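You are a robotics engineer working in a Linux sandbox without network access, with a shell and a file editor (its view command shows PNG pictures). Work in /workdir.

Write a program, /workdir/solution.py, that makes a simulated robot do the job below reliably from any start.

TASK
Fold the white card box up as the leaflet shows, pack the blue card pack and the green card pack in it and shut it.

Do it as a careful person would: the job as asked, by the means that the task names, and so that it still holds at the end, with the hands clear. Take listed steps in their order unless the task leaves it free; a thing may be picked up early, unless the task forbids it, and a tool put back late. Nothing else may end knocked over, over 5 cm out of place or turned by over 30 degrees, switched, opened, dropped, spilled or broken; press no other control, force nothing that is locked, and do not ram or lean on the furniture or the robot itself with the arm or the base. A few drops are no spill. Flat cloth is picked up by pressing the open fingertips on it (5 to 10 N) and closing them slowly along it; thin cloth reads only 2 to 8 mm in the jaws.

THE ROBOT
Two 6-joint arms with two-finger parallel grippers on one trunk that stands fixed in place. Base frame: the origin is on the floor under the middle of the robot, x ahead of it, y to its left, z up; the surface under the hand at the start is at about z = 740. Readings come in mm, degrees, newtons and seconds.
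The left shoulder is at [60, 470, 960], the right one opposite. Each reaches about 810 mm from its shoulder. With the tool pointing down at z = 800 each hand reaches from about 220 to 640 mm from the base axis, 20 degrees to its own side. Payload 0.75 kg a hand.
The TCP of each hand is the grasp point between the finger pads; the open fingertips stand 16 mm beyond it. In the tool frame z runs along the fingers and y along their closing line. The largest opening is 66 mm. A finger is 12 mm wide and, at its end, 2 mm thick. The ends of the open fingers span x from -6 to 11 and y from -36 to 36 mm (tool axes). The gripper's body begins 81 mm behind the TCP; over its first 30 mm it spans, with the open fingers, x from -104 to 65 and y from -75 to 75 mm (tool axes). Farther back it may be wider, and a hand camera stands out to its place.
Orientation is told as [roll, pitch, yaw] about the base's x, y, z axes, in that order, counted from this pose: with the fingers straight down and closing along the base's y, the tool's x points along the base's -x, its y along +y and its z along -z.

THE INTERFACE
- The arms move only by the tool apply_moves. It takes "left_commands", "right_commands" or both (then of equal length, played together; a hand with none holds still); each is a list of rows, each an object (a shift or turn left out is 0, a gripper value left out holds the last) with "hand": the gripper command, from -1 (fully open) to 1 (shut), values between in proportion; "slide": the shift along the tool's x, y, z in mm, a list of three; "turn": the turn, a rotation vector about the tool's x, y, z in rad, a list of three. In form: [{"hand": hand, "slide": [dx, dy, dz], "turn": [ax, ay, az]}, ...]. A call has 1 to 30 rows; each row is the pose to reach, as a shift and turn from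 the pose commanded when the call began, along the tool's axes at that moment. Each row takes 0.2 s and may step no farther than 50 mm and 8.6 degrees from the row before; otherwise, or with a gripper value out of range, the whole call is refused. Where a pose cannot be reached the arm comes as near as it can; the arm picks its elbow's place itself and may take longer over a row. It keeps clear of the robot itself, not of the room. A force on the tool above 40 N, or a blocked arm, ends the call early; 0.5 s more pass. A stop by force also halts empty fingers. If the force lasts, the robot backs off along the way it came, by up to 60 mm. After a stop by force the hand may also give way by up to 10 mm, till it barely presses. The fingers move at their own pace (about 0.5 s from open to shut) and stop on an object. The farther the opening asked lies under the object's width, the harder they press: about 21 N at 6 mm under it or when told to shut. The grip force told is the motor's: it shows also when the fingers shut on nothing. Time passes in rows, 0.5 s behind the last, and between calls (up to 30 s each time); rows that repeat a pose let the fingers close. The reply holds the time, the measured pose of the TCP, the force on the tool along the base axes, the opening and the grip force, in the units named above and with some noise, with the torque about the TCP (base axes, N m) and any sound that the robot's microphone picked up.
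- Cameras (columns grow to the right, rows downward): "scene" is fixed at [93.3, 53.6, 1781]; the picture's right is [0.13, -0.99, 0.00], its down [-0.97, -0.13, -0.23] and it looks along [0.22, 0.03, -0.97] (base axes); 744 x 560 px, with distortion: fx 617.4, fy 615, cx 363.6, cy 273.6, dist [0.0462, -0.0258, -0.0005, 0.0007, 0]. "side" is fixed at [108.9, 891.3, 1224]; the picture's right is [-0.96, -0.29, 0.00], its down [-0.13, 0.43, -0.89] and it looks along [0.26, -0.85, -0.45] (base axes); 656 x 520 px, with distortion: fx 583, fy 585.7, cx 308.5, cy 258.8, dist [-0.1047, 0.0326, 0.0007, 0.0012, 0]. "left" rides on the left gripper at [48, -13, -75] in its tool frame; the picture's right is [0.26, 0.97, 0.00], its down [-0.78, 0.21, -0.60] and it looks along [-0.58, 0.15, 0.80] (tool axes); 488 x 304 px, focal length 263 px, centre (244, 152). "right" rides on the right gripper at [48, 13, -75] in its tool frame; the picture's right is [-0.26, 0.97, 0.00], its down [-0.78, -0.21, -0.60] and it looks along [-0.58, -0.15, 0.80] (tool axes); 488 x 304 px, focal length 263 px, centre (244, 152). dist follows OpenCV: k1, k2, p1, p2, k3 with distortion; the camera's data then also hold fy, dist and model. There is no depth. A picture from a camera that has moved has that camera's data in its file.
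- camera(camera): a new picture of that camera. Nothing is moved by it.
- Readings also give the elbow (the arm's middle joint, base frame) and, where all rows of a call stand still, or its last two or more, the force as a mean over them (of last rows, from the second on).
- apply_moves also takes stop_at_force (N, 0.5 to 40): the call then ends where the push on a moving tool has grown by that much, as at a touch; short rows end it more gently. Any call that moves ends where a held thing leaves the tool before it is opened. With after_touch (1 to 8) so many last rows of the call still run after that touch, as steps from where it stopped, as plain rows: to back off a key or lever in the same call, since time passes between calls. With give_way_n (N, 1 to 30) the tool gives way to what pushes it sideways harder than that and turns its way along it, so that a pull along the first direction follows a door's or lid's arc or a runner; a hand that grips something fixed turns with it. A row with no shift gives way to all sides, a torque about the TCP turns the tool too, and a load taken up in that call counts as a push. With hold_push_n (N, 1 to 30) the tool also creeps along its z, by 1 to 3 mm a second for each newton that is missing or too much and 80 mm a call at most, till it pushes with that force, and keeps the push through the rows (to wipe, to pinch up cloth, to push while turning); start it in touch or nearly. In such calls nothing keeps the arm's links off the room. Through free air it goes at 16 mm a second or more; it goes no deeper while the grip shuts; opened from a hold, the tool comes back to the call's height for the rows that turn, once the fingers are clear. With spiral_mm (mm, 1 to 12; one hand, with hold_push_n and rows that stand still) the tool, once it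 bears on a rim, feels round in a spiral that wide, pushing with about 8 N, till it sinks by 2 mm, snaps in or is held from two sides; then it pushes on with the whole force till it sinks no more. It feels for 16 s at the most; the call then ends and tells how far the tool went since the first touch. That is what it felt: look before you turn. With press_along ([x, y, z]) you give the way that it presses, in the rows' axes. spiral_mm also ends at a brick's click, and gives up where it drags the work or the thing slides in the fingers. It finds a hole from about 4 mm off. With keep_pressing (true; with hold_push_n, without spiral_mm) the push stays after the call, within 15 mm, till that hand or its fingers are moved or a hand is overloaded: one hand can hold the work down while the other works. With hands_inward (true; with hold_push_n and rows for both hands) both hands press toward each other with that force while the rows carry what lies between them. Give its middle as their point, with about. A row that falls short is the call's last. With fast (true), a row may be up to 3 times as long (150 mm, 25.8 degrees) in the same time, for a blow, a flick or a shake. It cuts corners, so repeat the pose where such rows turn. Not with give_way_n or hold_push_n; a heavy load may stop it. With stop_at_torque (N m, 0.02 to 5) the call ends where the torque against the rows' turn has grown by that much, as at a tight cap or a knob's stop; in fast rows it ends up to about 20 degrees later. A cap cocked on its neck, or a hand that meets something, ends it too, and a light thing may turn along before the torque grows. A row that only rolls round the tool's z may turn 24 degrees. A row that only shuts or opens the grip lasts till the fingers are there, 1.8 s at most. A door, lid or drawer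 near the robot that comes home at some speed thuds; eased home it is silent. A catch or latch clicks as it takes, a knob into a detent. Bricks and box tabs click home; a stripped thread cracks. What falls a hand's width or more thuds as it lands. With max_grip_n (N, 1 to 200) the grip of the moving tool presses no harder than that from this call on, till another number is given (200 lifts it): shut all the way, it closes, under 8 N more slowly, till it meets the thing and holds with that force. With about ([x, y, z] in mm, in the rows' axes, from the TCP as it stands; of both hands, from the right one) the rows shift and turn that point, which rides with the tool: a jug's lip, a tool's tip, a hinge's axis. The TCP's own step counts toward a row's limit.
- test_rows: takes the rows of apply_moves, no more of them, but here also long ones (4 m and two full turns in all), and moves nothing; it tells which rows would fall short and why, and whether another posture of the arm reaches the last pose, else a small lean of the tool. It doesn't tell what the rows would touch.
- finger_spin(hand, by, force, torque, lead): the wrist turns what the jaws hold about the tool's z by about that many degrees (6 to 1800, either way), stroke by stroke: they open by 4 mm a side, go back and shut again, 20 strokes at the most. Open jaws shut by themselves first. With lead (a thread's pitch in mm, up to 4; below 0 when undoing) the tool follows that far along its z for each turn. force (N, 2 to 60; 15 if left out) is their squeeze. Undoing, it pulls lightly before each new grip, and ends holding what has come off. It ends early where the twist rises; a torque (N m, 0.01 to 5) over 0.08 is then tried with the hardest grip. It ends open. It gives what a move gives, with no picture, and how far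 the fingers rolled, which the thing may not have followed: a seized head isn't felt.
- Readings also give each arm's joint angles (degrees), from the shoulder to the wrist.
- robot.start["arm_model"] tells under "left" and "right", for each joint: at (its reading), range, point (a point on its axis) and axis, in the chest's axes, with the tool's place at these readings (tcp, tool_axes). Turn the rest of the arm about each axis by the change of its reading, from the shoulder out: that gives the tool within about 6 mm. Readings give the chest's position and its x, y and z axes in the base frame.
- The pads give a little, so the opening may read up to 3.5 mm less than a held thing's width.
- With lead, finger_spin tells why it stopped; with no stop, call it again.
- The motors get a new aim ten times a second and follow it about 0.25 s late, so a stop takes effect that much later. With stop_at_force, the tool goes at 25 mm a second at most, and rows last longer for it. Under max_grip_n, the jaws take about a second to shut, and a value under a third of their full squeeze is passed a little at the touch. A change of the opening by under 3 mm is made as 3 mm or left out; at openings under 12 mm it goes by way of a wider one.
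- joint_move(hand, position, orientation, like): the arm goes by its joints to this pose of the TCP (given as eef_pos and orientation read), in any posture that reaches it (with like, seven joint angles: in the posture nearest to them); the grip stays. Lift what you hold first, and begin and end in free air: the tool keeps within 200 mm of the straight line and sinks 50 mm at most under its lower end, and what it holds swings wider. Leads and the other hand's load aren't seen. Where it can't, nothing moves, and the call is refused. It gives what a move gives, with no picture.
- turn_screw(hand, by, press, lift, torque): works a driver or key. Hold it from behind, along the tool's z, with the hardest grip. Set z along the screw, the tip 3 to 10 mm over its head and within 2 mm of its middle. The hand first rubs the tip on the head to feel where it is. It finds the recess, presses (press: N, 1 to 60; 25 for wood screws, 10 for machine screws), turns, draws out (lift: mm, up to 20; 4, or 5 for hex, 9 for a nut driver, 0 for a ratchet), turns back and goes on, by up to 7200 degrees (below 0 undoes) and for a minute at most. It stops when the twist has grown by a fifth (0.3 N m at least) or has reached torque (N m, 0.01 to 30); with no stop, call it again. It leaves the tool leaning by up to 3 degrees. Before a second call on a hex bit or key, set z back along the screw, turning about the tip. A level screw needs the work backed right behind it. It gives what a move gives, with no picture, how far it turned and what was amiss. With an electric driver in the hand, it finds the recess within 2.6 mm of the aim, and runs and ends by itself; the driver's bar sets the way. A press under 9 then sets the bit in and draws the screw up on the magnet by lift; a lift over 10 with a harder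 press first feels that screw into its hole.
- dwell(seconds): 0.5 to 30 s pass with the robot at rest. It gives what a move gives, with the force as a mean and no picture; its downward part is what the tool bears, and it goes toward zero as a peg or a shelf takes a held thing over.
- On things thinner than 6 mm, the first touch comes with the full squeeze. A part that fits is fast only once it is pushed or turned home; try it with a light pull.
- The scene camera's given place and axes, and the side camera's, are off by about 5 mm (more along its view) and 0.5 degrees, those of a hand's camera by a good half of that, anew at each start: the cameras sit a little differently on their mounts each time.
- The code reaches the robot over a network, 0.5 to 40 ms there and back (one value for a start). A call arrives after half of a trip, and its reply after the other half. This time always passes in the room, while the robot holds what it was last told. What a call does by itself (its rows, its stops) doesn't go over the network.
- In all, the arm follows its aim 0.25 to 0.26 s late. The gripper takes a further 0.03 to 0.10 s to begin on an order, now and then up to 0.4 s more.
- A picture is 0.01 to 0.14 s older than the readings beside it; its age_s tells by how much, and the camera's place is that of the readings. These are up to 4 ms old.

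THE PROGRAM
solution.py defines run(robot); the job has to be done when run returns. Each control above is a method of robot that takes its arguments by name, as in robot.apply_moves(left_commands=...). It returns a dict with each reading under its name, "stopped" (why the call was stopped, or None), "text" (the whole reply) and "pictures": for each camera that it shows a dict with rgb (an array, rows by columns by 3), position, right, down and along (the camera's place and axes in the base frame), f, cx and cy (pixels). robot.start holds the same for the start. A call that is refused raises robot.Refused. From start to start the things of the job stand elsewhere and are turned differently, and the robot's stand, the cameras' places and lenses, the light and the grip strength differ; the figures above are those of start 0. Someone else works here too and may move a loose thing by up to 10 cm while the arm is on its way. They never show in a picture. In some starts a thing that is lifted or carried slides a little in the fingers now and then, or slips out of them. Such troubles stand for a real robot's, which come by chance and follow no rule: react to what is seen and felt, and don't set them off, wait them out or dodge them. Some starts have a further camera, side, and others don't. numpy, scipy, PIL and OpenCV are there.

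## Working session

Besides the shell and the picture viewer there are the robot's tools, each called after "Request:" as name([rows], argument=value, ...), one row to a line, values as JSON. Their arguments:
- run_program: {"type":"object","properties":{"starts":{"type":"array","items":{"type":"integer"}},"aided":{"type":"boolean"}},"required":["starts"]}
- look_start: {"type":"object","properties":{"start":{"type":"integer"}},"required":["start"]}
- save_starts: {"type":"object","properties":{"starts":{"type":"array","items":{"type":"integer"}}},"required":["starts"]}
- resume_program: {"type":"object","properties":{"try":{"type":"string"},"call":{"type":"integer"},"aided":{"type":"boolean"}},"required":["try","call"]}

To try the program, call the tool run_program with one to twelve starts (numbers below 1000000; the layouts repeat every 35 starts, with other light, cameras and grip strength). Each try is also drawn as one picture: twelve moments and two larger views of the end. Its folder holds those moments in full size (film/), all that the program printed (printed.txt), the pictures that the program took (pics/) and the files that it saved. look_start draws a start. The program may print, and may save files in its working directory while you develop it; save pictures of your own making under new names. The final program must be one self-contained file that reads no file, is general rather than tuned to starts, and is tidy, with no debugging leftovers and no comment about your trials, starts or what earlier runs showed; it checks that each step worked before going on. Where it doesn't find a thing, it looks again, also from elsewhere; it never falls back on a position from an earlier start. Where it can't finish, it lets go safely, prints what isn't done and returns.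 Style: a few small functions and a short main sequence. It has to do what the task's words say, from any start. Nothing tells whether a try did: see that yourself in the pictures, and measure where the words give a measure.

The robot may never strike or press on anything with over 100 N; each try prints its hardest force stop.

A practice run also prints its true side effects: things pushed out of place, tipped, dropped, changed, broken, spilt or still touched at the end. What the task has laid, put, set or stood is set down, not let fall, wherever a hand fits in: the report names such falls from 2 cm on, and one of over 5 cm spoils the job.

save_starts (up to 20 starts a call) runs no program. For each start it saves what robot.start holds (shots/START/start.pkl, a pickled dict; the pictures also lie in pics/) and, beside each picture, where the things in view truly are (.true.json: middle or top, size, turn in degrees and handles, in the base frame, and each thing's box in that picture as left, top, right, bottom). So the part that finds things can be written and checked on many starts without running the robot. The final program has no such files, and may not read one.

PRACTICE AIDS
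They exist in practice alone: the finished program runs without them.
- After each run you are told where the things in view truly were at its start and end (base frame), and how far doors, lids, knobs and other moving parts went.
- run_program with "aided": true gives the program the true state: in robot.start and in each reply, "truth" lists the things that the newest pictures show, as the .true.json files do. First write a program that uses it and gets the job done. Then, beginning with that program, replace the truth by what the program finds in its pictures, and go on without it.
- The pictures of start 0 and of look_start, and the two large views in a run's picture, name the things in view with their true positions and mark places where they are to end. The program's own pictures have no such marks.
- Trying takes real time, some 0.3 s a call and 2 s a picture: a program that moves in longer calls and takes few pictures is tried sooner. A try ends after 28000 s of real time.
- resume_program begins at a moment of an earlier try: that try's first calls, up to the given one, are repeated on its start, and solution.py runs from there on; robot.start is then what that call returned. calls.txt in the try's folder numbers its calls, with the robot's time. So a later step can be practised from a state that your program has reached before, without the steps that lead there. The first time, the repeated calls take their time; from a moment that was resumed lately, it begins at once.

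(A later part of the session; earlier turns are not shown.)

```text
truly, at the start (base frame, mm): white card box middle [443.0, 197.0, 741.0], turned 7.0 degrees; blue card pack middle [300.0, -221.0, 748.0], turned -178.0 degrees; white card box inside top [443.0, 198.0, 743.0], turned 7.0 degrees; green card pack middle [363.0, 566.0, 748.0], turned 0.0 degrees; white card box left front ear middle [341.0, 83.0, 741.0], turned to -0.0 degrees (shut 90.0, open 0.0); white card box left side middle [329.0, 182.0, 741.0], turned to -0.0 degrees (shut 90.0, open 0.0); white card box wall top middle [460.0, 62.0, 741.0], turned to -0.0 degrees (shut 90.0, open 0.0); white card box inner wall middle [464.0, 30.0, 741.0], turned to -0.0 degrees (shut 90.0, open 0.0); white card box front wall middle [456.0, 94.0, 741.0], turned to -0.0 degrees (shut 90.0, open 0.0); white card box left back ear middle [316.0, 281.0, 741.0], turned to 0.0 degrees (shut 90.0, open 0.0); white card box left lid wing middle [315.0, 387.0, 741.0], turned to 0.0 degrees (shut 90.0, open 0.0); white card box back wall middle [430.0, 299.0, 741.0], turned to -0.0 degrees (shut 90.0, open 0.0); white card box lid middle [418.0, 396.0, 741.0], turned to -0.0 degrees (shut 90.0, open 0.0); white card box right front ear middle [570.0, 112.0, 741.0], turned to -0.0 degrees (shut 90.0, open 0.0); white card box lid flap middle [406.0, 489.0, 741.0], turned to 0.0 degrees (shut 90.0, open 0.0); white card box right side middle [558.0, 211.0, 741.0], turned to -0.0 degrees (shut 90.0, open 0.0)
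truly, at the end (base frame, mm): white card box middle [358.0, -14.0, 741.0], turned 1.0 degrees; blue card pack middle [398.0, -7.0, 751.0], turned -91.0 degrees; white card box inside top [358.0, -12.0, 743.0], turned 1.0 degrees; green card pack middle [326.0, -5.0, 751.0], turned -89.0 degrees; corner carton middle [710.0, -355.0, 762.0], turned -94.0 degrees; white card box wall top middle [359.0, -85.0, 799.0], turned to 94.1 degrees (shut 90.0, open 0.0); white card box front wall middle [359.0, -88.0, 771.0], turned to 89.5 degrees (shut 90.0, open 0.0); white card box inner wall middle [359.0, -81.0, 770.0], turned to 85.2 degrees (shut 90.0, open 0.0); white card box left front ear middle [302.0, -85.0, 771.0], turned to 89.6 degrees (shut 90.0, open 0.0); wax tin middle [710.0, -250.0, 767.0], turned -79.0 degrees
truly, parts that move: white card box left front ear turns from 90 (shut) to 0 (open) degrees: -0 at the start, -6.7 to 172 on the way, 89.6 at the end; white card box left side turns from 90 (shut) to 0 (open) degrees: -0 at the start, -0 to 138 on the way, 89.7 at the end; white card box wall top turns from 90 (shut) to 0 (open) degrees: -0 at the start, -0.1 to 97.6 on the way, 94.1 at the end; white card box inner wall turns from 90 (shut) to 0 (open) degrees: -0 at the start, -0 to 109.5 on the way, 85.2 at the end; white card box front wall turns from 90 (shut) to 0 (open) degrees: -0 at the start, -0 to 90.7 on the way, 89.5 at the end; white card box left back ear turns from 90 (shut) to 0 (open) degrees: 0 at the start, -6.7 to 172 on the way, 94 at the end; white card box left lid wing turns from 90 (shut) to 0 (open) degrees: 0 at the start, 0 to 150.6 on the way, 89.7 at the end; white card box back wall turns from 90 (shut) to 0 (open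) degrees: -0 at the start, -0.7 to 90.5 on the way, 88.5 at the end
The box is folded, packed and shut.

start 432: the program ran to its end; ended at 1075 s after 424 calls; force stops 0; side effects: none; picture: runs/082_start432/film.png
truly, at the start (base frame, mm): white card box middle [338.0, 7.0, 741.0], turned 16.0 degrees; blue card pack middle [333.0, -359.0, 748.0], turned -56.0 degrees; white card box inside top [338.0, 9.0, 743.0], turned 16.0 degrees; green card pack middle [340.0, 435.0, 748.0], turned -60.0 degrees; white card box right lid wing middle [380.0, 233.0, 741.0], turned to 0.0 degrees (shut 90.0, open 0.0); white card box right back ear middle [421.0, 136.0, 741.0], turned to 0.0 degrees (shut 90.0, open 0.0); white card box lid middle [281.0, 200.0, 741.0], turned to -0.0 degrees (shut 90.0, open 0.0); white card box back wall middle [309.0, 106.0, 741.0], turned to -0.0 degrees (shut 90.0, open 0.0); white card box lid flap middle [255.0, 290.0, 741.0], turned to 0.0 degrees (shut 90.0, open 0.0); white card box right side middle [449.0, 40.0, 741.0], turned to -0.0 degrees (shut 90.0, open 0.0); white card box left front ear middle [256.0, -122.0, 741.0], turned to -0.0 degrees (shut 90.0, open 0.0); white card box left lid wing middle [181.0, 174.0, 741.0], turned to 0.0 degrees (shut 90.0, open 0.0); white card box left side middle [227.0, -26.0, 741.0], turned to -0.0 degrees (shut 90.0, open 0.0); white card box front wall middle [367.0, -92.0, 741.0], turned to -0.0 degrees (shut 90.0, open 0.0); white card box wall top middle [376.0, -123.0, 741.0], turned to -0.0 degrees (shut 90.0, open 0.0); white card box left back ear middle [199.0, 71.0, 741.0], turned to 0.0 degrees (shut 90.0, open 0.0)
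truly, at the end (base frame, mm): white card box middle [367.0, -19.0, 741.0], turned 0.0 degrees; blue card pack middle [402.0, -13.0, 751.0], turned 91.0 degrees; white card box inside top [367.0, -17.0, 743.0], turned 0.0 degrees; green card pack middle [334.0, -11.0, 751.0], turned -89.0 degrees; corner carton middle [710.0, -455.0, 762.0], turned -94.0 degrees; wax tin middle [710.0, -350.0, 767.0], turned -79.0 degrees; white card box wall top middle [367.0, -90.0, 799.0], turned to 93.9 degrees (shut 90.0, open 0.0); white card box front wall middle [367.0, -93.0, 771.0], turned to 89.5 degrees (shut 90.0, open 0.0); white card box inner wall middle [367.0, -86.0, 770.0], turned to 85.4 degrees (shut 90.0, open 0.0); white card box lid flap middle [367.0, -82.0, 774.0], turned to 87.6 degrees (shut 90.0, open 0.0); chalk tub middle [790.0, 530.0, 777.0], turned -96.0 degrees; staple carton middle [710.0, -240.0, 762.0], turned -103.0 degrees; leaflet middle [676.0, 200.0, 873.0], turned -74.0 degrees
truly, parts that move: white card box right lid wing turns from 90 (shut) to 0 (open) degrees: 0 at the start, 0 to 153.1 on the way, 91.3 at the end; white card box right back ear turns from 90 (shut) to 0 (open) degrees: 0 at the start, -5.7 to 172 on the way, 92.3 at the end; white card box lid turns from 90 (shut) to 0 (open) degrees: -0 at the start, -2.1 to 91.4 on the way, 91.4 at the end; white card box back wall turns from 90 (shut) to 0 (open) degrees: -0 at the start, -1.2 to 90.5 on the way, 88.7 at the end; white card box lid flap turns from 90 (shut) to 0 (open) degrees: 0 at the start, 0 to 116.5 on the way, 87.6 at the end; white card box right side turns from 90 (shut) to 0 (open) degrees: -0 at the start, -0 to 137.5 on the way, 89.7 at the end; white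 card box left front ear turns from 90 (shut) to 0 (open) degrees: -0 at the start, -6.2 to 172 on the way, 89.6 at the end; white card box left lid wing turns from 90 (shut) to 0 (open) degrees: 0 at the start, 0 to 150.5 on the way, 89.6 at the end
The box is folded, packed and shut.

start 433: the program ran to its end; ended at 1021 s after 397 calls; force stops 0; side effects: none; picture: runs/082_start433/film.png
truly, at the start (base frame, mm): white card box middle [324.0, 11.0, 741.0], turned 24.0 degrees; blue card pack middle [380.0, -256.0, 748.0], turned -120.0 degrees; white card box inside top [323.0, 12.0, 743.0], turned 24.0 degrees; green card pack middle [404.0, 546.0, 748.0], turned 104.0 degrees; white card box front wall middle [365.0, -84.0, 741.0], turned to -0.0 degrees (shut 90.0, open 0.0); white card box wall top middle [378.0, -114.0, 741.0], turned to -0.0 degrees (shut 90.0, open 0.0); white card box inner wall middle [391.0, -143.0, 741.0], turned to -0.0 degrees (shut 90.0, open 0.0); white card box left front ear middle [258.0, -128.0, 741.0], turned to -0.0 degrees (shut 90.0, open 0.0); white card box right front ear middle [470.0, -34.0, 741.0], turned to -0.0 degrees (shut 90.0, open 0.0); white card box left side middle [218.0, -36.0, 741.0], turned to -0.0 degrees (shut 90.0, open 0.0); white card box right side middle [429.0, 57.0, 741.0], turned to -0.0 degrees (shut 90.0, open 0.0); white card box right lid wing middle [336.0, 240.0, 741.0], turned to 0.0 degrees (shut 90.0, open 0.0); white card box back wall middle [282.0, 105.0, 741.0], turned to -0.0 degrees (shut 90.0, open 0.0); white card box left back ear middle [177.0, 55.0, 741.0], turned to 0.0 degrees (shut 90.0, open 0.0); white card box right back ear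 middle [389.0, 149.0, 741.0], turned to 0.0 degrees (shut 90.0, open 0.0); white card box lid flap middle [204.0, 280.0, 741.0], turned to -0.0 degrees (shut 90.0, open 0.0)
truly, at the end (base frame, mm): white card box middle [350.0, -12.0, 741.0], turned 1.0 degrees; blue card pack middle [389.0, -7.0, 751.0], turned -90.0 degrees; white card box inside top [350.0, -10.0, 743.0], turned 1.0 degrees; green card pack middle [318.0, -9.0, 751.0], turned 91.0 degrees; corner carton middle [660.0, -455.0, 762.0], turned -94.0 degrees; wax tin middle [660.0, -350.0, 767.0], turned -79.0 degrees; chalk tub middle [740.0, 530.0, 777.0], turned -96.0 degrees; staple carton middle [660.0, -240.0, 762.0], turned -103.0 degrees; white card box wall top middle [351.0, -83.0, 799.0], turned to 94.0 degrees (shut 90.0, open 0.0); white card box front wall middle [351.0, -87.0, 771.0], turned to 89.5 degrees (shut 90.0, open 0.0); paste tub middle [760.0, -450.0, 777.0], turned -82.0 degrees; white card box inner wall middle [351.0, -79.0, 770.0], turned to 85.3 degrees (shut 90.0, open 0.0); white card box lid flap middle [351.0, -75.0, 774.0], turned to 87.4 degrees (shut 90.0, open 0.0); eyelet carton middle [760.0, -340.0, 762.0], turned -88.0 degrees
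truly, parts that move: white card box front wall turns from 90 (shut) to 0 (open) degrees: -0 at the start, -0 to 90.6 on the way, 89.5 at the end; white card box wall top turns from 90 (shut) to 0 (open) degrees: -0 at the start, -0.1 to 97.6 on the way, 94 at the end; white card box inner wall turns from 90 (shut) to 0 (open) degrees: -0 at the start, -0.1 to 109.3 on the way, 85.3 at the end; white card box left front ear turns from 90 (shut) to 0 (open) degrees: -0 at the start, -8.6 to 172 on the way, 89.6 at the end; white card box right front ear turns from 90 (shut) to 0 (open) degrees: -0 at the start, -6 to 168.3 on the way, 89.7 at the end; white card box left side turns from 90 (shut) to 0 (open) degrees: -0 at the start, -0 to 138.9 on the way, 89.7 at the end; white card box right side turns from 90 (shut) to 0 (open) degrees: -0 at the start, -0 to 137.7 on the way, 89.7 at the end; white card box right lid wing turns from 90 (shut) to 0 (open) degrees: 0 at the start, 0 to 148 on the way, 88.2 at the end
The box is folded, packed and shut.
```

```bash
cd /workdir && cp solution.py old/final_v10.py && ls runs/082_start431 runs/082_start431/film && ls runs/082_start431/pics | tail -6 && python3 -c "
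from PIL import Image
import glob
for f in sorted(glob.glob('runs/082_start431/film/*.png'))[-4:]: print(f, Image.open(f).size)
print(Image.open('runs/082_start431/film.png').size)"
```

```text
runs/082_start431:
calls.txt
film
film.png
pics
printed.txt
solution.py

runs/082_start431/film:
00_0s.png
01_74s.png
02_118s.png
03_214s.png
04_308s.png
05_456s.png
06_538s.png
07_689s.png
08_769s.png
09_911s.png
10_992s.png
11_1076s.png
436_side.json
436_side.png
466_scene.json
466_scene.png
467_side.json
467_side.png
runs/082_start431/film/08_769s.png (640, 400)
runs/082_start431/film/09_911s.png (640, 400)
runs/082_start431/film/10_992s.png (640, 400)
runs/082_start431/film/11_1076s.png (640, 400)
(1280, 1000)
```

View /workdir/runs/082_start431/film.png

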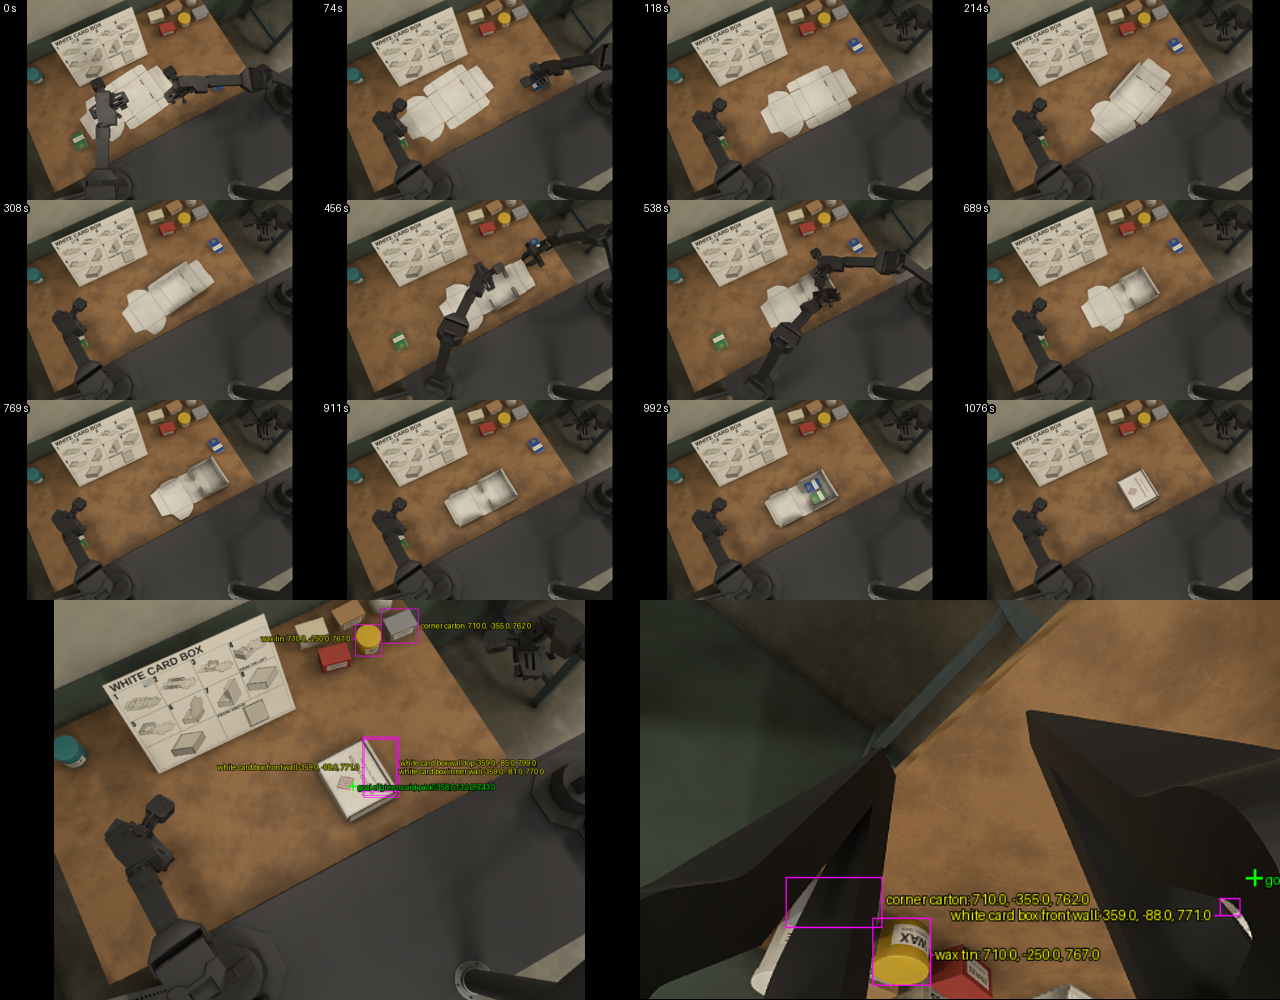

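```bash
cd /workdir && python3 - <<'E'
from PIL import Image, ImageDraw
import glob, numpy as np
runs=sorted(glob.glob('runs/082_*'))
W=Image.new('RGB',(4*360,3*330))
for i,r in enumerate(runs):
    im=Image.open(sorted(glob.glob(r+'/film/*.png'))[-1]).convert('RGB')
    c=im.crop((280,130,430,268)).resize((360,330),Image.LANCZOS)
    ImageDraw.Draw(c).text((4,4),r[-3:],fill='yellow')
    W.paste(c,(360*(i%4),330*(i//4)))
W.save('tmp/a.png')
E
head -5 runs/082_start422/calls.txt; tail -3 runs/082_start422/calls.txt; grep -ciE 'left the tool|thud|stopped' runs/082_*/calls.txt
```

```text
1 4.2 s apply_moves
2 4.9 s joint_move
3 5.7 s joint_move
4 5.7 s camera
5 5.7 s camera
392 1025.1 s apply_moves
393 1025.2 s camera
394 1025.2 s camera
runs/082_start422/calls.txt:0
runs/082_start423/calls.txt:0
runs/082_start424/calls.txt:0
runs/082_start425/calls.txt:0
runs/082_start426/calls.txt:0
runs/082_start427/calls.txt:0
runs/082_start428/calls.txt:0
runs/082_start429/calls.txt:0
runs/082_start430/calls.txt:0
runs/082_start431/calls.txt:0
runs/082_start432/calls.txt:0
runs/082_start433/calls.txt:0
```

View /workdir/tmp/a.png

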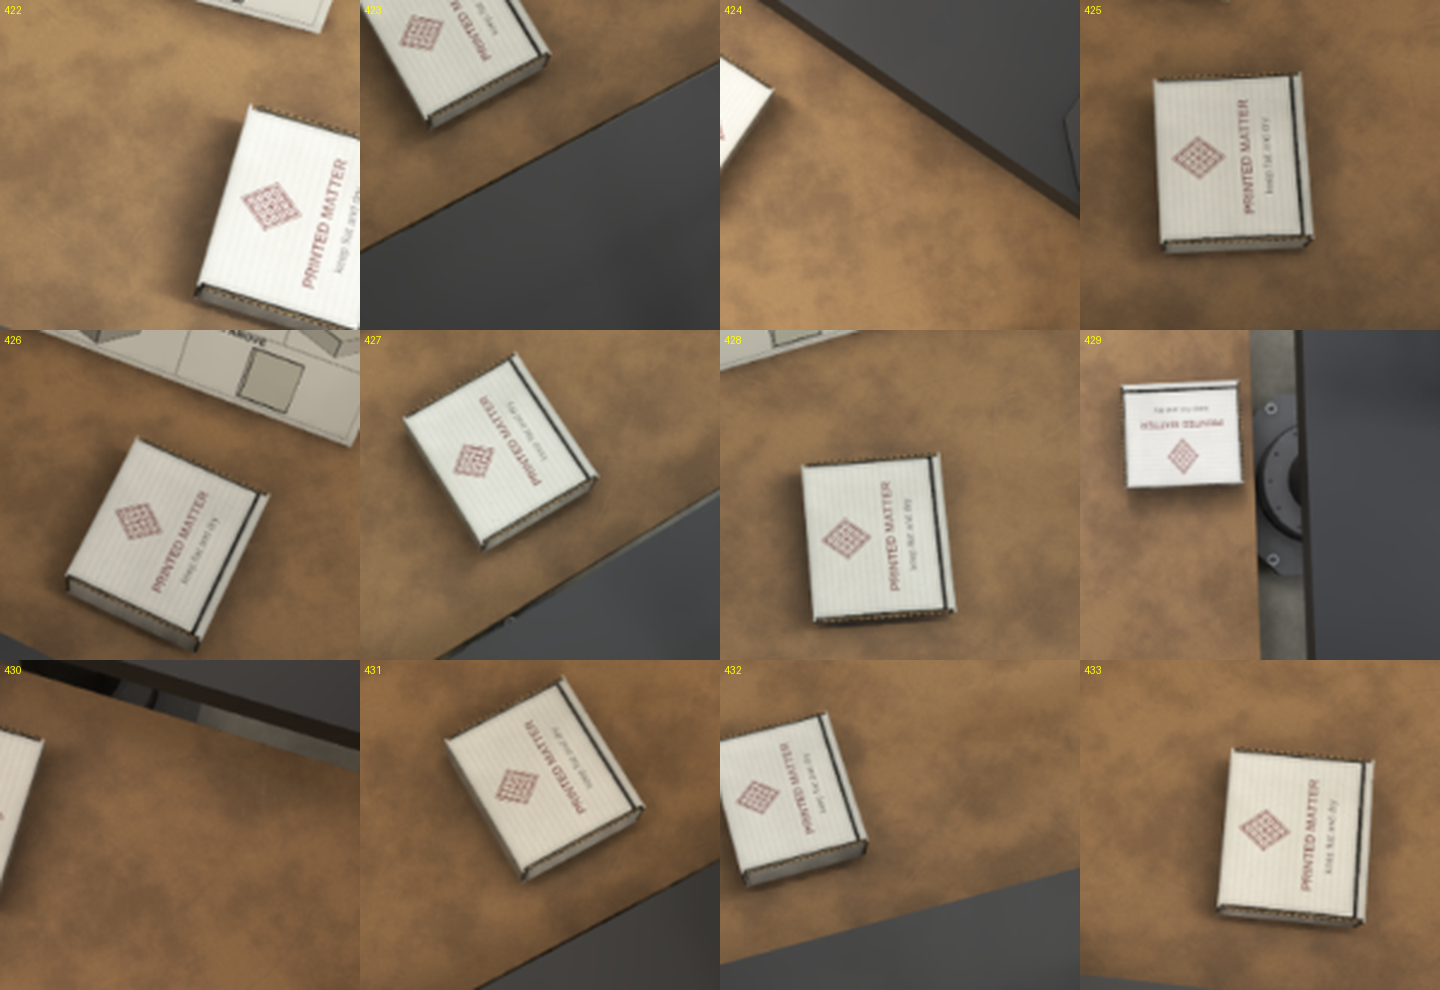

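Request:
run_program(starts=[434,435,436,437,438,439,440,441,442,443,444,445])

```text
start 434: the program ran to its end; ended at 1135 s after 457 calls; force stops 0; side effects: none; picture: runs/083_start434/film.png
truly, at the start (base frame, mm): white card box middle [373.0, 50.0, 741.0], turned 4.0 degrees; blue card pack middle [443.0, -226.0, 748.0], turned -169.0 degrees; white card box inside top [373.0, 52.0, 743.0], turned 4.0 degrees; green card pack middle [346.0, 436.0, 748.0], turned 82.0 degrees; white card box lid middle [360.0, 251.0, 741.0], turned to -0.0 degrees (shut 90.0, open 0.0); white card box lid flap middle [354.0, 344.0, 741.0], turned to 0.0 degrees (shut 90.0, open 0.0); white card box right lid wing middle [463.0, 261.0, 741.0], turned to 0.0 degrees (shut 90.0, open 0.0); white card box left lid wing middle [256.0, 248.0, 741.0], turned to 0.0 degrees (shut 90.0, open 0.0); white card box back wall middle [366.0, 153.0, 741.0], turned to -0.0 degrees (shut 90.0, open 0.0); white card box left front ear middle [265.0, -57.0, 741.0], turned to -0.0 degrees (shut 90.0, open 0.0); white card box left side middle [258.0, 43.0, 741.0], turned to -0.0 degrees (shut 90.0, open 0.0); white card box right back ear middle [482.0, 158.0, 741.0], turned to 0.0 degrees (shut 90.0, open 0.0); white card box front wall middle [380.0, -53.0, 741.0], turned to -0.0 degrees (shut 90.0, open 0.0); white card box wall top middle [382.0, -85.0, 741.0], turned to -0.0 degrees (shut 90.0, open 0.0); white card box left back ear middle [251.0, 143.0, 741.0], turned to 0.0 degrees (shut 90.0, open 0.0); white card box inner wall middle [384.0, -117.0, 741.0], turned to -0.0 degrees (shut 90.0, open 0.0)
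truly, at the end (base frame, mm): white card box middle [357.0, -11.0, 741.0], turned -1.0 degrees; blue card pack middle [392.0, -2.0, 751.0], turned -91.0 degrees; white card box inside top [357.0, -9.0, 743.0], turned -1.0 degrees; green card pack middle [325.0, -2.0, 751.0], turned 89.0 degrees; corner carton middle [660.0, -455.0, 762.0], turned -94.0 degrees; wax tin middle [660.0, -350.0, 767.0], turned -79.0 degrees; chalk tub middle [740.0, 530.0, 777.0], turned -96.0 degrees; staple carton middle [660.0, -240.0, 762.0], turned -103.0 degrees; white card box wall top middle [355.0, -82.0, 799.0], turned to 93.9 degrees (shut 90.0, open 0.0); paste tub middle [760.0, -450.0, 777.0], turned -82.0 degrees; white card box front wall middle [355.0, -85.0, 771.0], turned to 89.5 degrees (shut 90.0, open 0.0); white card box inner wall middle [355.0, -78.0, 770.0], turned to 85.3 degrees (shut 90.0, open 0.0); white card box lid flap middle [355.0, -73.0, 777.0], turned to 88.3 degrees (shut 90.0, open 0.0); eyelet carton middle [760.0, -340.0, 762.0], turned -88.0 degrees
truly, parts that move: white card box lid turns from 90 (shut) to 0 (open) degrees: -0 at the start, -2.2 to 91.3 on the way, 91.3 at the end; white card box lid flap turns from 90 (shut) to 0 (open) degrees: 0 at the start, 0 to 117.1 on the way, 88.3 at the end; white card box right lid wing turns from 90 (shut) to 0 (open) degrees: 0 at the start, 0 to 143.6 on the way, 88.2 at the end; white card box left lid wing turns from 90 (shut) to 0 (open) degrees: 0 at the start, 0 to 152.4 on the way, 90.9 at the end; white card box back wall turns from 90 (shut) to 0 (open) degrees: -0 at the start, -0.9 to 90.5 on the way, 89 at the end; white card box left front ear turns from 90 (shut) to 0 (open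) degrees: -0 at the start, -5.7 to 172 on the way, 89.6 at the end; white card box left side turns from 90 (shut) to 0 (open) degrees: -0 at the start, -0 to 137.5 on the way, 89.7 at the end; white card box right back ear turns from 90 (shut) to 0 (open) degrees: 0 at the start, -5.3 to 172 on the way, 92.2 at the end
The box is folded, packed and shut.

start 435: the program ran to its end; ended at 1056 s after 411 calls; force stops 0; side effects: none; picture: runs/083_start435/film.png
truly, at the start (base frame, mm): white card box middle [282.0, 93.0, 741.0], turned -25.0 degrees; blue card pack middle [356.0, -289.0, 748.0], turned -82.0 degrees; white card box inside top [283.0, 94.0, 743.0], turned -25.0 degrees; green card pack middle [402.0, 470.0, 748.0], turned 3.0 degrees; white card box lid flap middle [405.0, 360.0, 741.0], turned to 0.0 degrees (shut 90.0, open 0.0); white card box lid middle [366.0, 276.0, 741.0], turned to -0.0 degrees (shut 90.0, open 0.0); white card box right lid wing middle [462.0, 235.0, 741.0], turned to 0.0 degrees (shut 90.0, open 0.0); white card box left lid wing middle [273.0, 322.0, 741.0], turned to 0.0 degrees (shut 90.0, open 0.0); white card box right front ear middle [345.0, -46.0, 741.0], turned to -0.0 degrees (shut 90.0, open 0.0); white card box wall top middle [226.0, -30.0, 741.0], turned to -0.0 degrees (shut 90.0, open 0.0); white card box inner wall middle [212.0, -59.0, 741.0], turned to -0.0 degrees (shut 90.0, open 0.0); white card box front wall middle [239.0, -1.0, 741.0], turned to -0.0 degrees (shut 90.0, open 0.0); white card box back wall middle [325.0, 187.0, 741.0], turned to -0.0 degrees (shut 90.0, open 0.0); leaflet middle [616.0, 123.0, 873.0], turned -94.0 degrees; white card box right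 side middle [387.0, 44.0, 741.0], turned to -0.0 degrees (shut 90.0, open 0.0); white card box right back ear middle [429.0, 136.0, 741.0], turned to 0.0 degrees (shut 90.0, open 0.0)
truly, at the end (base frame, mm): white card box middle [356.0, -13.0, 741.0], turned 1.0 degrees; blue card pack middle [392.0, -4.0, 751.0], turned -89.0 degrees; white card box inside top [356.0, -11.0, 743.0], turned 1.0 degrees; green card pack middle [325.0, -4.0, 751.0], turned -89.0 degrees; corner carton middle [660.0, -455.0, 762.0], turned -94.0 degrees; wax tin middle [660.0, -350.0, 767.0], turned -79.0 degrees; staple carton middle [660.0, -240.0, 762.0], turned -103.0 degrees; chalk tub middle [740.0, 530.0, 777.0], turned -96.0 degrees; white card box wall top middle [357.0, -84.0, 799.0], turned to 92.7 degrees (shut 90.0, open 0.0); paste tub middle [760.0, -450.0, 777.0], turned -82.0 degrees; white card box front wall middle [357.0, -88.0, 771.0], turned to 89.5 degrees (shut 90.0, open 0.0); white card box inner wall middle [357.0, -80.0, 771.0], turned to 86.5 degrees (shut 90.0, open 0.0); white card box lid flap middle [357.0, -76.0, 774.0], turned to 87.2 degrees (shut 90.0, open 0.0); white card box left front ear middle [300.0, -85.0, 771.0], turned to 89.6 degrees (shut 90.0, open 0.0); eyelet carton middle [760.0, -340.0, 762.0], turned -88.0 degrees
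truly, parts that move: white card box lid flap turns from 90 (shut) to 0 (open) degrees: 0 at the start, 0 to 117 on the way, 87.2 at the end; white card box lid turns from 90 (shut) to 0 (open) degrees: -0 at the start, -2.2 to 91.6 on the way, 91.6 at the end; white card box right lid wing turns from 90 (shut) to 0 (open) degrees: 0 at the start, 0 to 150.3 on the way, 89.4 at the end; white card box left lid wing turns from 90 (shut) to 0 (open) degrees: 0 at the start, 0 to 152 on the way, 90.5 at the end; white card box right front ear turns from 90 (shut) to 0 (open) degrees: -0 at the start, -7.1 to 170.9 on the way, 89.6 at the end; white card box wall top turns from 90 (shut) to 0 (open) degrees: -0 at the start, -0.1 to 93.5 on the way, 92.7 at the end; white card box inner wall turns from 90 (shut) to 0 (open) degrees: -0 at the start, -0 to 112.7 on the way, 86.5 at the end; white card box front wall turns from 90 (shut) to 0 (open) degrees: -0 at the start, -0 to 90.7 on the way, 89.5 at the end
The box is folded, packed and shut.

start 436: the program ran to its end; ended at 1060 s after 412 calls; force stops 0; side effects: none; picture: runs/083_start436/film.png
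truly, at the start (base frame, mm): white card box middle [353.0, 144.0, 741.0], turned -11.0 degrees; blue card pack middle [463.0, -276.0, 748.0], turned 121.0 degrees; white card box inside top [353.0, 145.0, 743.0], turned -11.0 degrees; green card pack middle [304.0, 498.0, 748.0], turned 41.0 degrees; white card box inner wall middle [321.0, -21.0, 741.0], turned to -0.0 degrees (shut 90.0, open 0.0); white card box wall top middle [327.0, 11.0, 741.0], turned to -0.0 degrees (shut 90.0, open 0.0); white card box front wall middle [333.0, 42.0, 741.0], turned to -0.0 degrees (shut 90.0, open 0.0); white card box left front ear middle [221.0, 67.0, 741.0], turned to -0.0 degrees (shut 90.0, open 0.0); white card box lid middle [391.0, 341.0, 741.0], turned to -0.0 degrees (shut 90.0, open 0.0); white card box right front ear middle [447.0, 24.0, 741.0], turned to -0.0 degrees (shut 90.0, open 0.0); white card box lid flap middle [408.0, 433.0, 741.0], turned to 0.0 degrees (shut 90.0, open 0.0); white card box right lid wing middle [493.0, 325.0, 741.0], turned to 0.0 degrees (shut 90.0, open 0.0); white card box left side middle [239.0, 166.0, 741.0], turned to -0.0 degrees (shut 90.0, open 0.0); white card box back wall middle [372.0, 245.0, 741.0], turned to -0.0 degrees (shut 90.0, open 0.0); white card box left lid wing middle [289.0, 364.0, 741.0], turned to 0.0 degrees (shut 90.0, open 0.0); white card box right back ear middle [485.0, 220.0, 741.0], turned to 0.0 degrees (shut 90.0, open 0.0)
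truly, at the end (base frame, mm): white card box middle [356.0, -10.0, 741.0], turned 0.0 degrees; blue card pack middle [396.0, -5.0, 751.0], turned -90.0 degrees; white card box inside top [356.0, -9.0, 743.0], turned 0.0 degrees; green card pack middle [325.0, -3.0, 751.0], turned -90.0 degrees; corner carton middle [710.0, -405.0, 762.0], turned -94.0 degrees; wax tin middle [710.0, -300.0, 767.0], turned -79.0 degrees; white card box wall top middle [356.0, -81.0, 799.0], turned to 94.3 degrees (shut 90.0, open 0.0); white card box front wall middle [356.0, -85.0, 771.0], turned to 89.5 degrees (shut 90.0, open 0.0); white card box inner wall middle [356.0, -77.0, 770.0], turned to 85.0 degrees (shut 90.0, open 0.0); white card box lid flap middle [356.0, -73.0, 774.0], turned to 87.3 degrees (shut 90.0, open 0.0)
truly, parts that move: white card box inner wall turns from 90 (shut) to 0 (open) degrees: -0 at the start, -0 to 109.7 on the way, 85 at the end; white card box wall top turns from 90 (shut) to 0 (open) degrees: -0 at the start, -0.1 to 97.2 on the way, 94.3 at the end; white card box front wall turns from 90 (shut) to 0 (open) degrees: -0 at the start, -0 to 90.7 on the way, 89.5 at the end; white card box left front ear turns from 90 (shut) to 0 (open) degrees: -0 at the start, -8.2 to 172 on the way, 89.6 at the end; white card box lid turns from 90 (shut) to 0 (open) degrees: -0 at the start, -2.2 to 91.7 on the way, 91.7 at the end; white card box right front ear turns from 90 (shut) to 0 (open) degrees: -0 at the start, -6 to 171 on the way, 89.6 at the end; white card box lid flap turns from 90 (shut) to 0 (open) degrees: 0 at the start, 0 to 116.1 on the way, 87.3 at the end; white card box right lid wing turns from 90 (shut) to 0 (open) degrees: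 0 at the start, 0 to 152.7 on the way, 91.1 at the end
The box is folded, packed and shut.

start 437: the program ran to its end; ended at 1063 s after 415 calls; force stops 0; side effects: none; picture: runs/083_start437/film.png
truly, at the start (base frame, mm): white card box middle [370.0, 29.0, 741.0], turned -24.0 degrees; blue card pack middle [483.0, -287.0, 748.0], turned -96.0 degrees; white card box inside top [370.0, 31.0, 743.0], turned -24.0 degrees; green card pack middle [373.0, 426.0, 748.0], turned 54.0 degrees; white card box left lid wing middle [359.0, 258.0, 741.0], turned to 0.0 degrees (shut 90.0, open 0.0); white card box left back ear middle [306.0, 168.0, 741.0], turned to 0.0 degrees (shut 90.0, open 0.0); white card box lid middle [452.0, 213.0, 741.0], turned to -0.0 degrees (shut 90.0, open 0.0); white card box back wall middle [412.0, 123.0, 741.0], turned to -0.0 degrees (shut 90.0, open 0.0); white card box inner wall middle [301.0, -124.0, 741.0], turned to -0.0 degrees (shut 90.0, open 0.0); white card box wall top middle [314.0, -95.0, 741.0], turned to -0.0 degrees (shut 90.0, open 0.0); white card box front wall middle [327.0, -65.0, 741.0], turned to -0.0 degrees (shut 90.0, open 0.0); white card box lid flap middle [491.0, 298.0, 741.0], turned to 0.0 degrees (shut 90.0, open 0.0); white card box left front ear middle [223.0, -15.0, 741.0], turned to -0.0 degrees (shut 90.0, open 0.0); white card box left side middle [264.0, 77.0, 741.0], turned to -0.0 degrees (shut 90.0, open 0.0); white card box right lid wing middle [549.0, 173.0, 741.0], turned to 0.0 degrees (shut 90.0, open 0.0); white card box right back ear middle [516.0, 73.0, 741.0], turned to 0.0 degrees (shut 90.0, open 0.0)
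truly, at the end (base frame, mm): white card box middle [356.0, -16.0, 741.0], turned 0.0 degrees; blue card pack middle [392.0, -12.0, 751.0], turned -90.0 degrees; white card box inside top [356.0, -14.0, 743.0], turned 0.0 degrees; green card pack middle [324.0, -10.0, 751.0], turned -90.0 degrees; white card box wall top middle [357.0, -87.0, 799.0], turned to 94.6 degrees (shut 90.0, open 0.0); white card box front wall middle [357.0, -90.0, 771.0], turned to 89.5 degrees (shut 90.0, open 0.0); corner carton middle [760.0, -455.0, 762.0], turned -94.0 degrees; white card box inner wall middle [357.0, -83.0, 770.0], turned to 84.7 degrees (shut 90.0, open 0.0); white card box lid flap middle [357.0, -79.0, 776.0], turned to 88.2 degrees (shut 90.0, open 0.0); white card box left front ear middle [300.0, -87.0, 771.0], turned to 89.6 degrees (shut 90.0, open 0.0); wax tin middle [760.0, -350.0, 767.0], turned -79.0 degrees
truly, parts that move: white card box left lid wing turns from 90 (shut) to 0 (open) degrees: 0 at the start, 0 to 147.5 on the way, 88.2 at the end; white card box left back ear turns from 90 (shut) to 0 (open) degrees: 0 at the start, -6.7 to 172 on the way, 93 at the end; white card box lid turns from 90 (shut) to 0 (open) degrees: -0 at the start, -0.2 to 91.2 on the way, 91.2 at the end; white card box back wall turns from 90 (shut) to 0 (open) degrees: -0 at the start, -1.3 to 90.5 on the way, 88.1 at the end; white card box inner wall turns from 90 (shut) to 0 (open) degrees: -0 at the start, -0 to 110.1 on the way, 84.7 at the end; white card box wall top turns from 90 (shut) to 0 (open) degrees: -0 at the start, -0.1 to 96.7 on the way, 94.6 at the end; white card box front wall turns from 90 (shut) to 0 (open) degrees: -0 at the start,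 -0 to 90.7 on the way, 89.5 at the end; white card box lid flap turns from 90 (shut) to 0 (open) degrees: 0 at the start, -0.7 to 119.6 on the way, 88.2 at the end
The box is folded, packed and shut.

start 438: the program ran to its end; ended at 1020 s after 396 calls; force stops 0; side effects: none; picture: runs/083_start438/film.png
truly, at the start (base frame, mm): white card box middle [282.0, 109.0, 741.0], turned -26.0 degrees; blue card pack middle [354.0, -200.0, 748.0], turned 105.0 degrees; white card box inside top [283.0, 111.0, 743.0], turned -26.0 degrees; green card pack middle [481.0, 505.0, 748.0], turned -67.0 degrees; white card box right front ear middle [341.0, -31.0, 741.0], turned to -0.0 degrees (shut 90.0, open 0.0); white card box right side middle [385.0, 58.0, 741.0], turned to -0.0 degrees (shut 90.0, open 0.0); white card box front wall middle [236.0, 17.0, 741.0], turned to -0.0 degrees (shut 90.0, open 0.0); white card box wall top middle [222.0, -12.0, 741.0], turned to -0.0 degrees (shut 90.0, open 0.0); white card box inner wall middle [208.0, -41.0, 741.0], turned to -0.0 degrees (shut 90.0, open 0.0); white card box right back ear middle [430.0, 148.0, 741.0], turned to 0.0 degrees (shut 90.0, open 0.0); white card box back wall middle [327.0, 202.0, 741.0], turned to -0.0 degrees (shut 90.0, open 0.0); white card box lid flap middle [412.0, 374.0, 741.0], turned to 0.0 degrees (shut 90.0, open 0.0); white card box left front ear middle [134.0, 71.0, 741.0], turned to -0.0 degrees (shut 90.0, open 0.0); white card box left side middle [178.0, 161.0, 741.0], turned to -0.0 degrees (shut 90.0, open 0.0); white card box left lid wing middle [279.0, 339.0, 741.0], turned to 0.0 degrees (shut 90.0, open 0.0); white card box lid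 middle [371.0, 290.0, 741.0], turned to -0.0 degrees (shut 90.0, open 0.0)
truly, at the end (base frame, mm): white card box middle [352.0, -10.0, 741.0], turned 0.0 degrees; blue card pack middle [390.0, -5.0, 751.0], turned 91.0 degrees; white card box inside top [352.0, -8.0, 743.0], turned 0.0 degrees; green card pack middle [320.0, 0.0, 751.0], turned -90.0 degrees; corner carton middle [660.0, -405.0, 762.0], turned -94.0 degrees; wax tin middle [660.0, -300.0, 767.0], turned -79.0 degrees; chalk tub middle [740.0, 580.0, 777.0], turned -96.0 degrees; white card box wall top middle [352.0, -81.0, 799.0], turned to 93.6 degrees (shut 90.0, open 0.0); white card box front wall middle [352.0, -84.0, 771.0], turned to 89.5 degrees (shut 90.0, open 0.0); paste tub middle [760.0, -400.0, 777.0], turned -82.0 degrees; white card box inner wall middle [352.0, -77.0, 770.0], turned to 85.7 degrees (shut 90.0, open 0.0); white card box lid flap middle [352.0, -72.0, 775.0], turned to 87.6 degrees (shut 90.0, open 0.0); staple carton middle [660.0, -190.0, 762.0], turned -103.0 degrees; leaflet middle [657.0, 202.0, 873.0], turned -82.0 degrees
truly, parts that move: white card box right front ear turns from 90 (shut) to 0 (open) degrees: -0 at the start, -5.8 to 170 on the way, 89.6 at the end; white card box right side turns from 90 (shut) to 0 (open) degrees: -0 at the start, -0 to 137.6 on the way, 89.6 at the end; white card box front wall turns from 90 (shut) to 0 (open) degrees: -0 at the start, -0 to 90.6 on the way, 89.5 at the end; white card box wall top turns from 90 (shut) to 0 (open) degrees: -0 at the start, -0.1 to 97.2 on the way, 93.6 at the end; white card box inner wall turns from 90 (shut) to 0 (open) degrees: -0 at the start, -0.1 to 110.7 on the way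, 85.7 at the end; white card box right back ear turns from 90 (shut) to 0 (open) degrees: 0 at the start, -5.8 to 172 on the way, 92.6 at the end; white card box back wall turns from 90 (shut) to 0 (open) degrees: -0 at the start, -0 to 90.5 on the way, 88.4 at the end; white card box lid flap turns from 90 (shut) to 0 (open) degrees: 0 at the start, 0 to 118.3 on the way, 87.6 at the end
The box is folded, packed and shut.

start 439: the program ran to its end; ended at 1050 s after 406 calls; force stops 0; side effects: none; picture: runs/083_start439/film.png
truly, at the start (base frame, mm): white card box middle [332.0, 73.0, 741.0], turned 32.0 degrees; blue card pack middle [307.0, -254.0, 748.0], turned -117.0 degrees; white card box inside top [331.0, 74.0, 743.0], turned 32.0 degrees; green card pack middle [472.0, 370.0, 748.0], turned -110.0 degrees; white card box left front ear middle [288.0, -73.0, 741.0], turned to -0.0 degrees (shut 90.0, open 0.0); white card box right lid wing middle [311.0, 302.0, 741.0], turned to 0.0 degrees (shut 90.0, open 0.0); white card box right back ear middle [377.0, 219.0, 741.0], turned to 0.0 degrees (shut 90.0, open 0.0); white card box wall top middle [405.0, -42.0, 741.0], turned to -0.0 degrees (shut 90.0, open 0.0); white card box front wall middle [387.0, -15.0, 741.0], turned to -0.0 degrees (shut 90.0, open 0.0); white card box inner wall middle [421.0, -69.0, 741.0], turned to -0.0 degrees (shut 90.0, open 0.0); white card box left side middle [234.0, 11.0, 741.0], turned to -0.0 degrees (shut 90.0, open 0.0); white card box right side middle [430.0, 134.0, 741.0], turned to -0.0 degrees (shut 90.0, open 0.0); white card box right front ear middle [483.0, 50.0, 741.0], turned to -0.0 degrees (shut 90.0, open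 0.0); white card box lid middle [225.0, 243.0, 741.0], turned to -0.0 degrees (shut 90.0, open 0.0); white card box back wall middle [277.0, 160.0, 741.0], turned to -0.0 degrees (shut 90.0, open 0.0); leaflet middle [676.0, 109.0, 873.0], turned -96.0 degrees
truly, at the end (base frame, mm): white card box middle [351.0, -12.0, 741.0], turned 0.0 degrees; blue card pack middle [387.0, -5.0, 751.0], turned -89.0 degrees; white card box inside top [351.0, -10.0, 743.0], turned 0.0 degrees; green card pack middle [318.0, -4.0, 751.0], turned -90.0 degrees; corner carton middle [660.0, -455.0, 762.0], turned -94.0 degrees; wax tin middle [660.0, -350.0, 767.0], turned -79.0 degrees; chalk tub middle [740.0, 530.0, 777.0], turned -96.0 degrees; staple carton middle [660.0, -240.0, 762.0], turned -103.0 degrees; white card box wall top middle [351.0, -83.0, 799.0], turned to 94.0 degrees (shut 90.0, open 0.0); paste tub middle [760.0, -450.0, 777.0], turned -82.0 degrees; white card box front wall middle [351.0, -86.0, 771.0], turned to 89.5 degrees (shut 90.0, open 0.0); white card box inner wall middle [351.0, -79.0, 770.0], turned to 85.3 degrees (shut 90.0, open 0.0); white card box lid flap middle [351.0, -74.0, 774.0], turned to 87.5 degrees (shut 90.0, open 0.0); white card box left front ear middle [294.0, -83.0, 771.0], turned to 89.6 degrees (shut 90.0, open 0.0); eyelet carton middle [760.0, -340.0, 762.0], turned -88.0 degrees
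truly, parts that move: white card box left front ear turns from 90 (shut) to 0 (open) degrees: -0 at the start, -5.2 to 172 on the way, 89.6 at the end; white card box right lid wing turns from 90 (shut) to 0 (open) degrees: 0 at the start, 0 to 155 on the way, 92.4 at the end; white card box right back ear turns from 90 (shut) to 0 (open) degrees: 0 at the start, -6.3 to 172 on the way, 92.6 at the end; white card box wall top turns from 90 (shut) to 0 (open) degrees: -0 at the start, -0.1 to 94.2 on the way, 94 at the end; white card box front wall turns from 90 (shut) to 0 (open) degrees: -0 at the start, -0 to 90.7 on the way, 89.5 at the end; white card box inner wall turns from 90 (shut) to 0 (open) degrees: -0 at the start, -0 to 110.1 on the way, 85.3 at the end; white card box left side turns from 90 (shut) to 0 (open) degrees: -0 at the start, -0 to 137.2 on the way, 89.7 at the end; white card box right side turns from 90 (shut) to 0 (open) degrees: -0 at the start, -0 to 137.8 on the way, 89.7 at the end
The box is folded, packed and shut.

start 440: the program ran to its end; ended at 1033 s after 406 calls; force stops 0; side effects: none; picture: runs/083_start440/film.png
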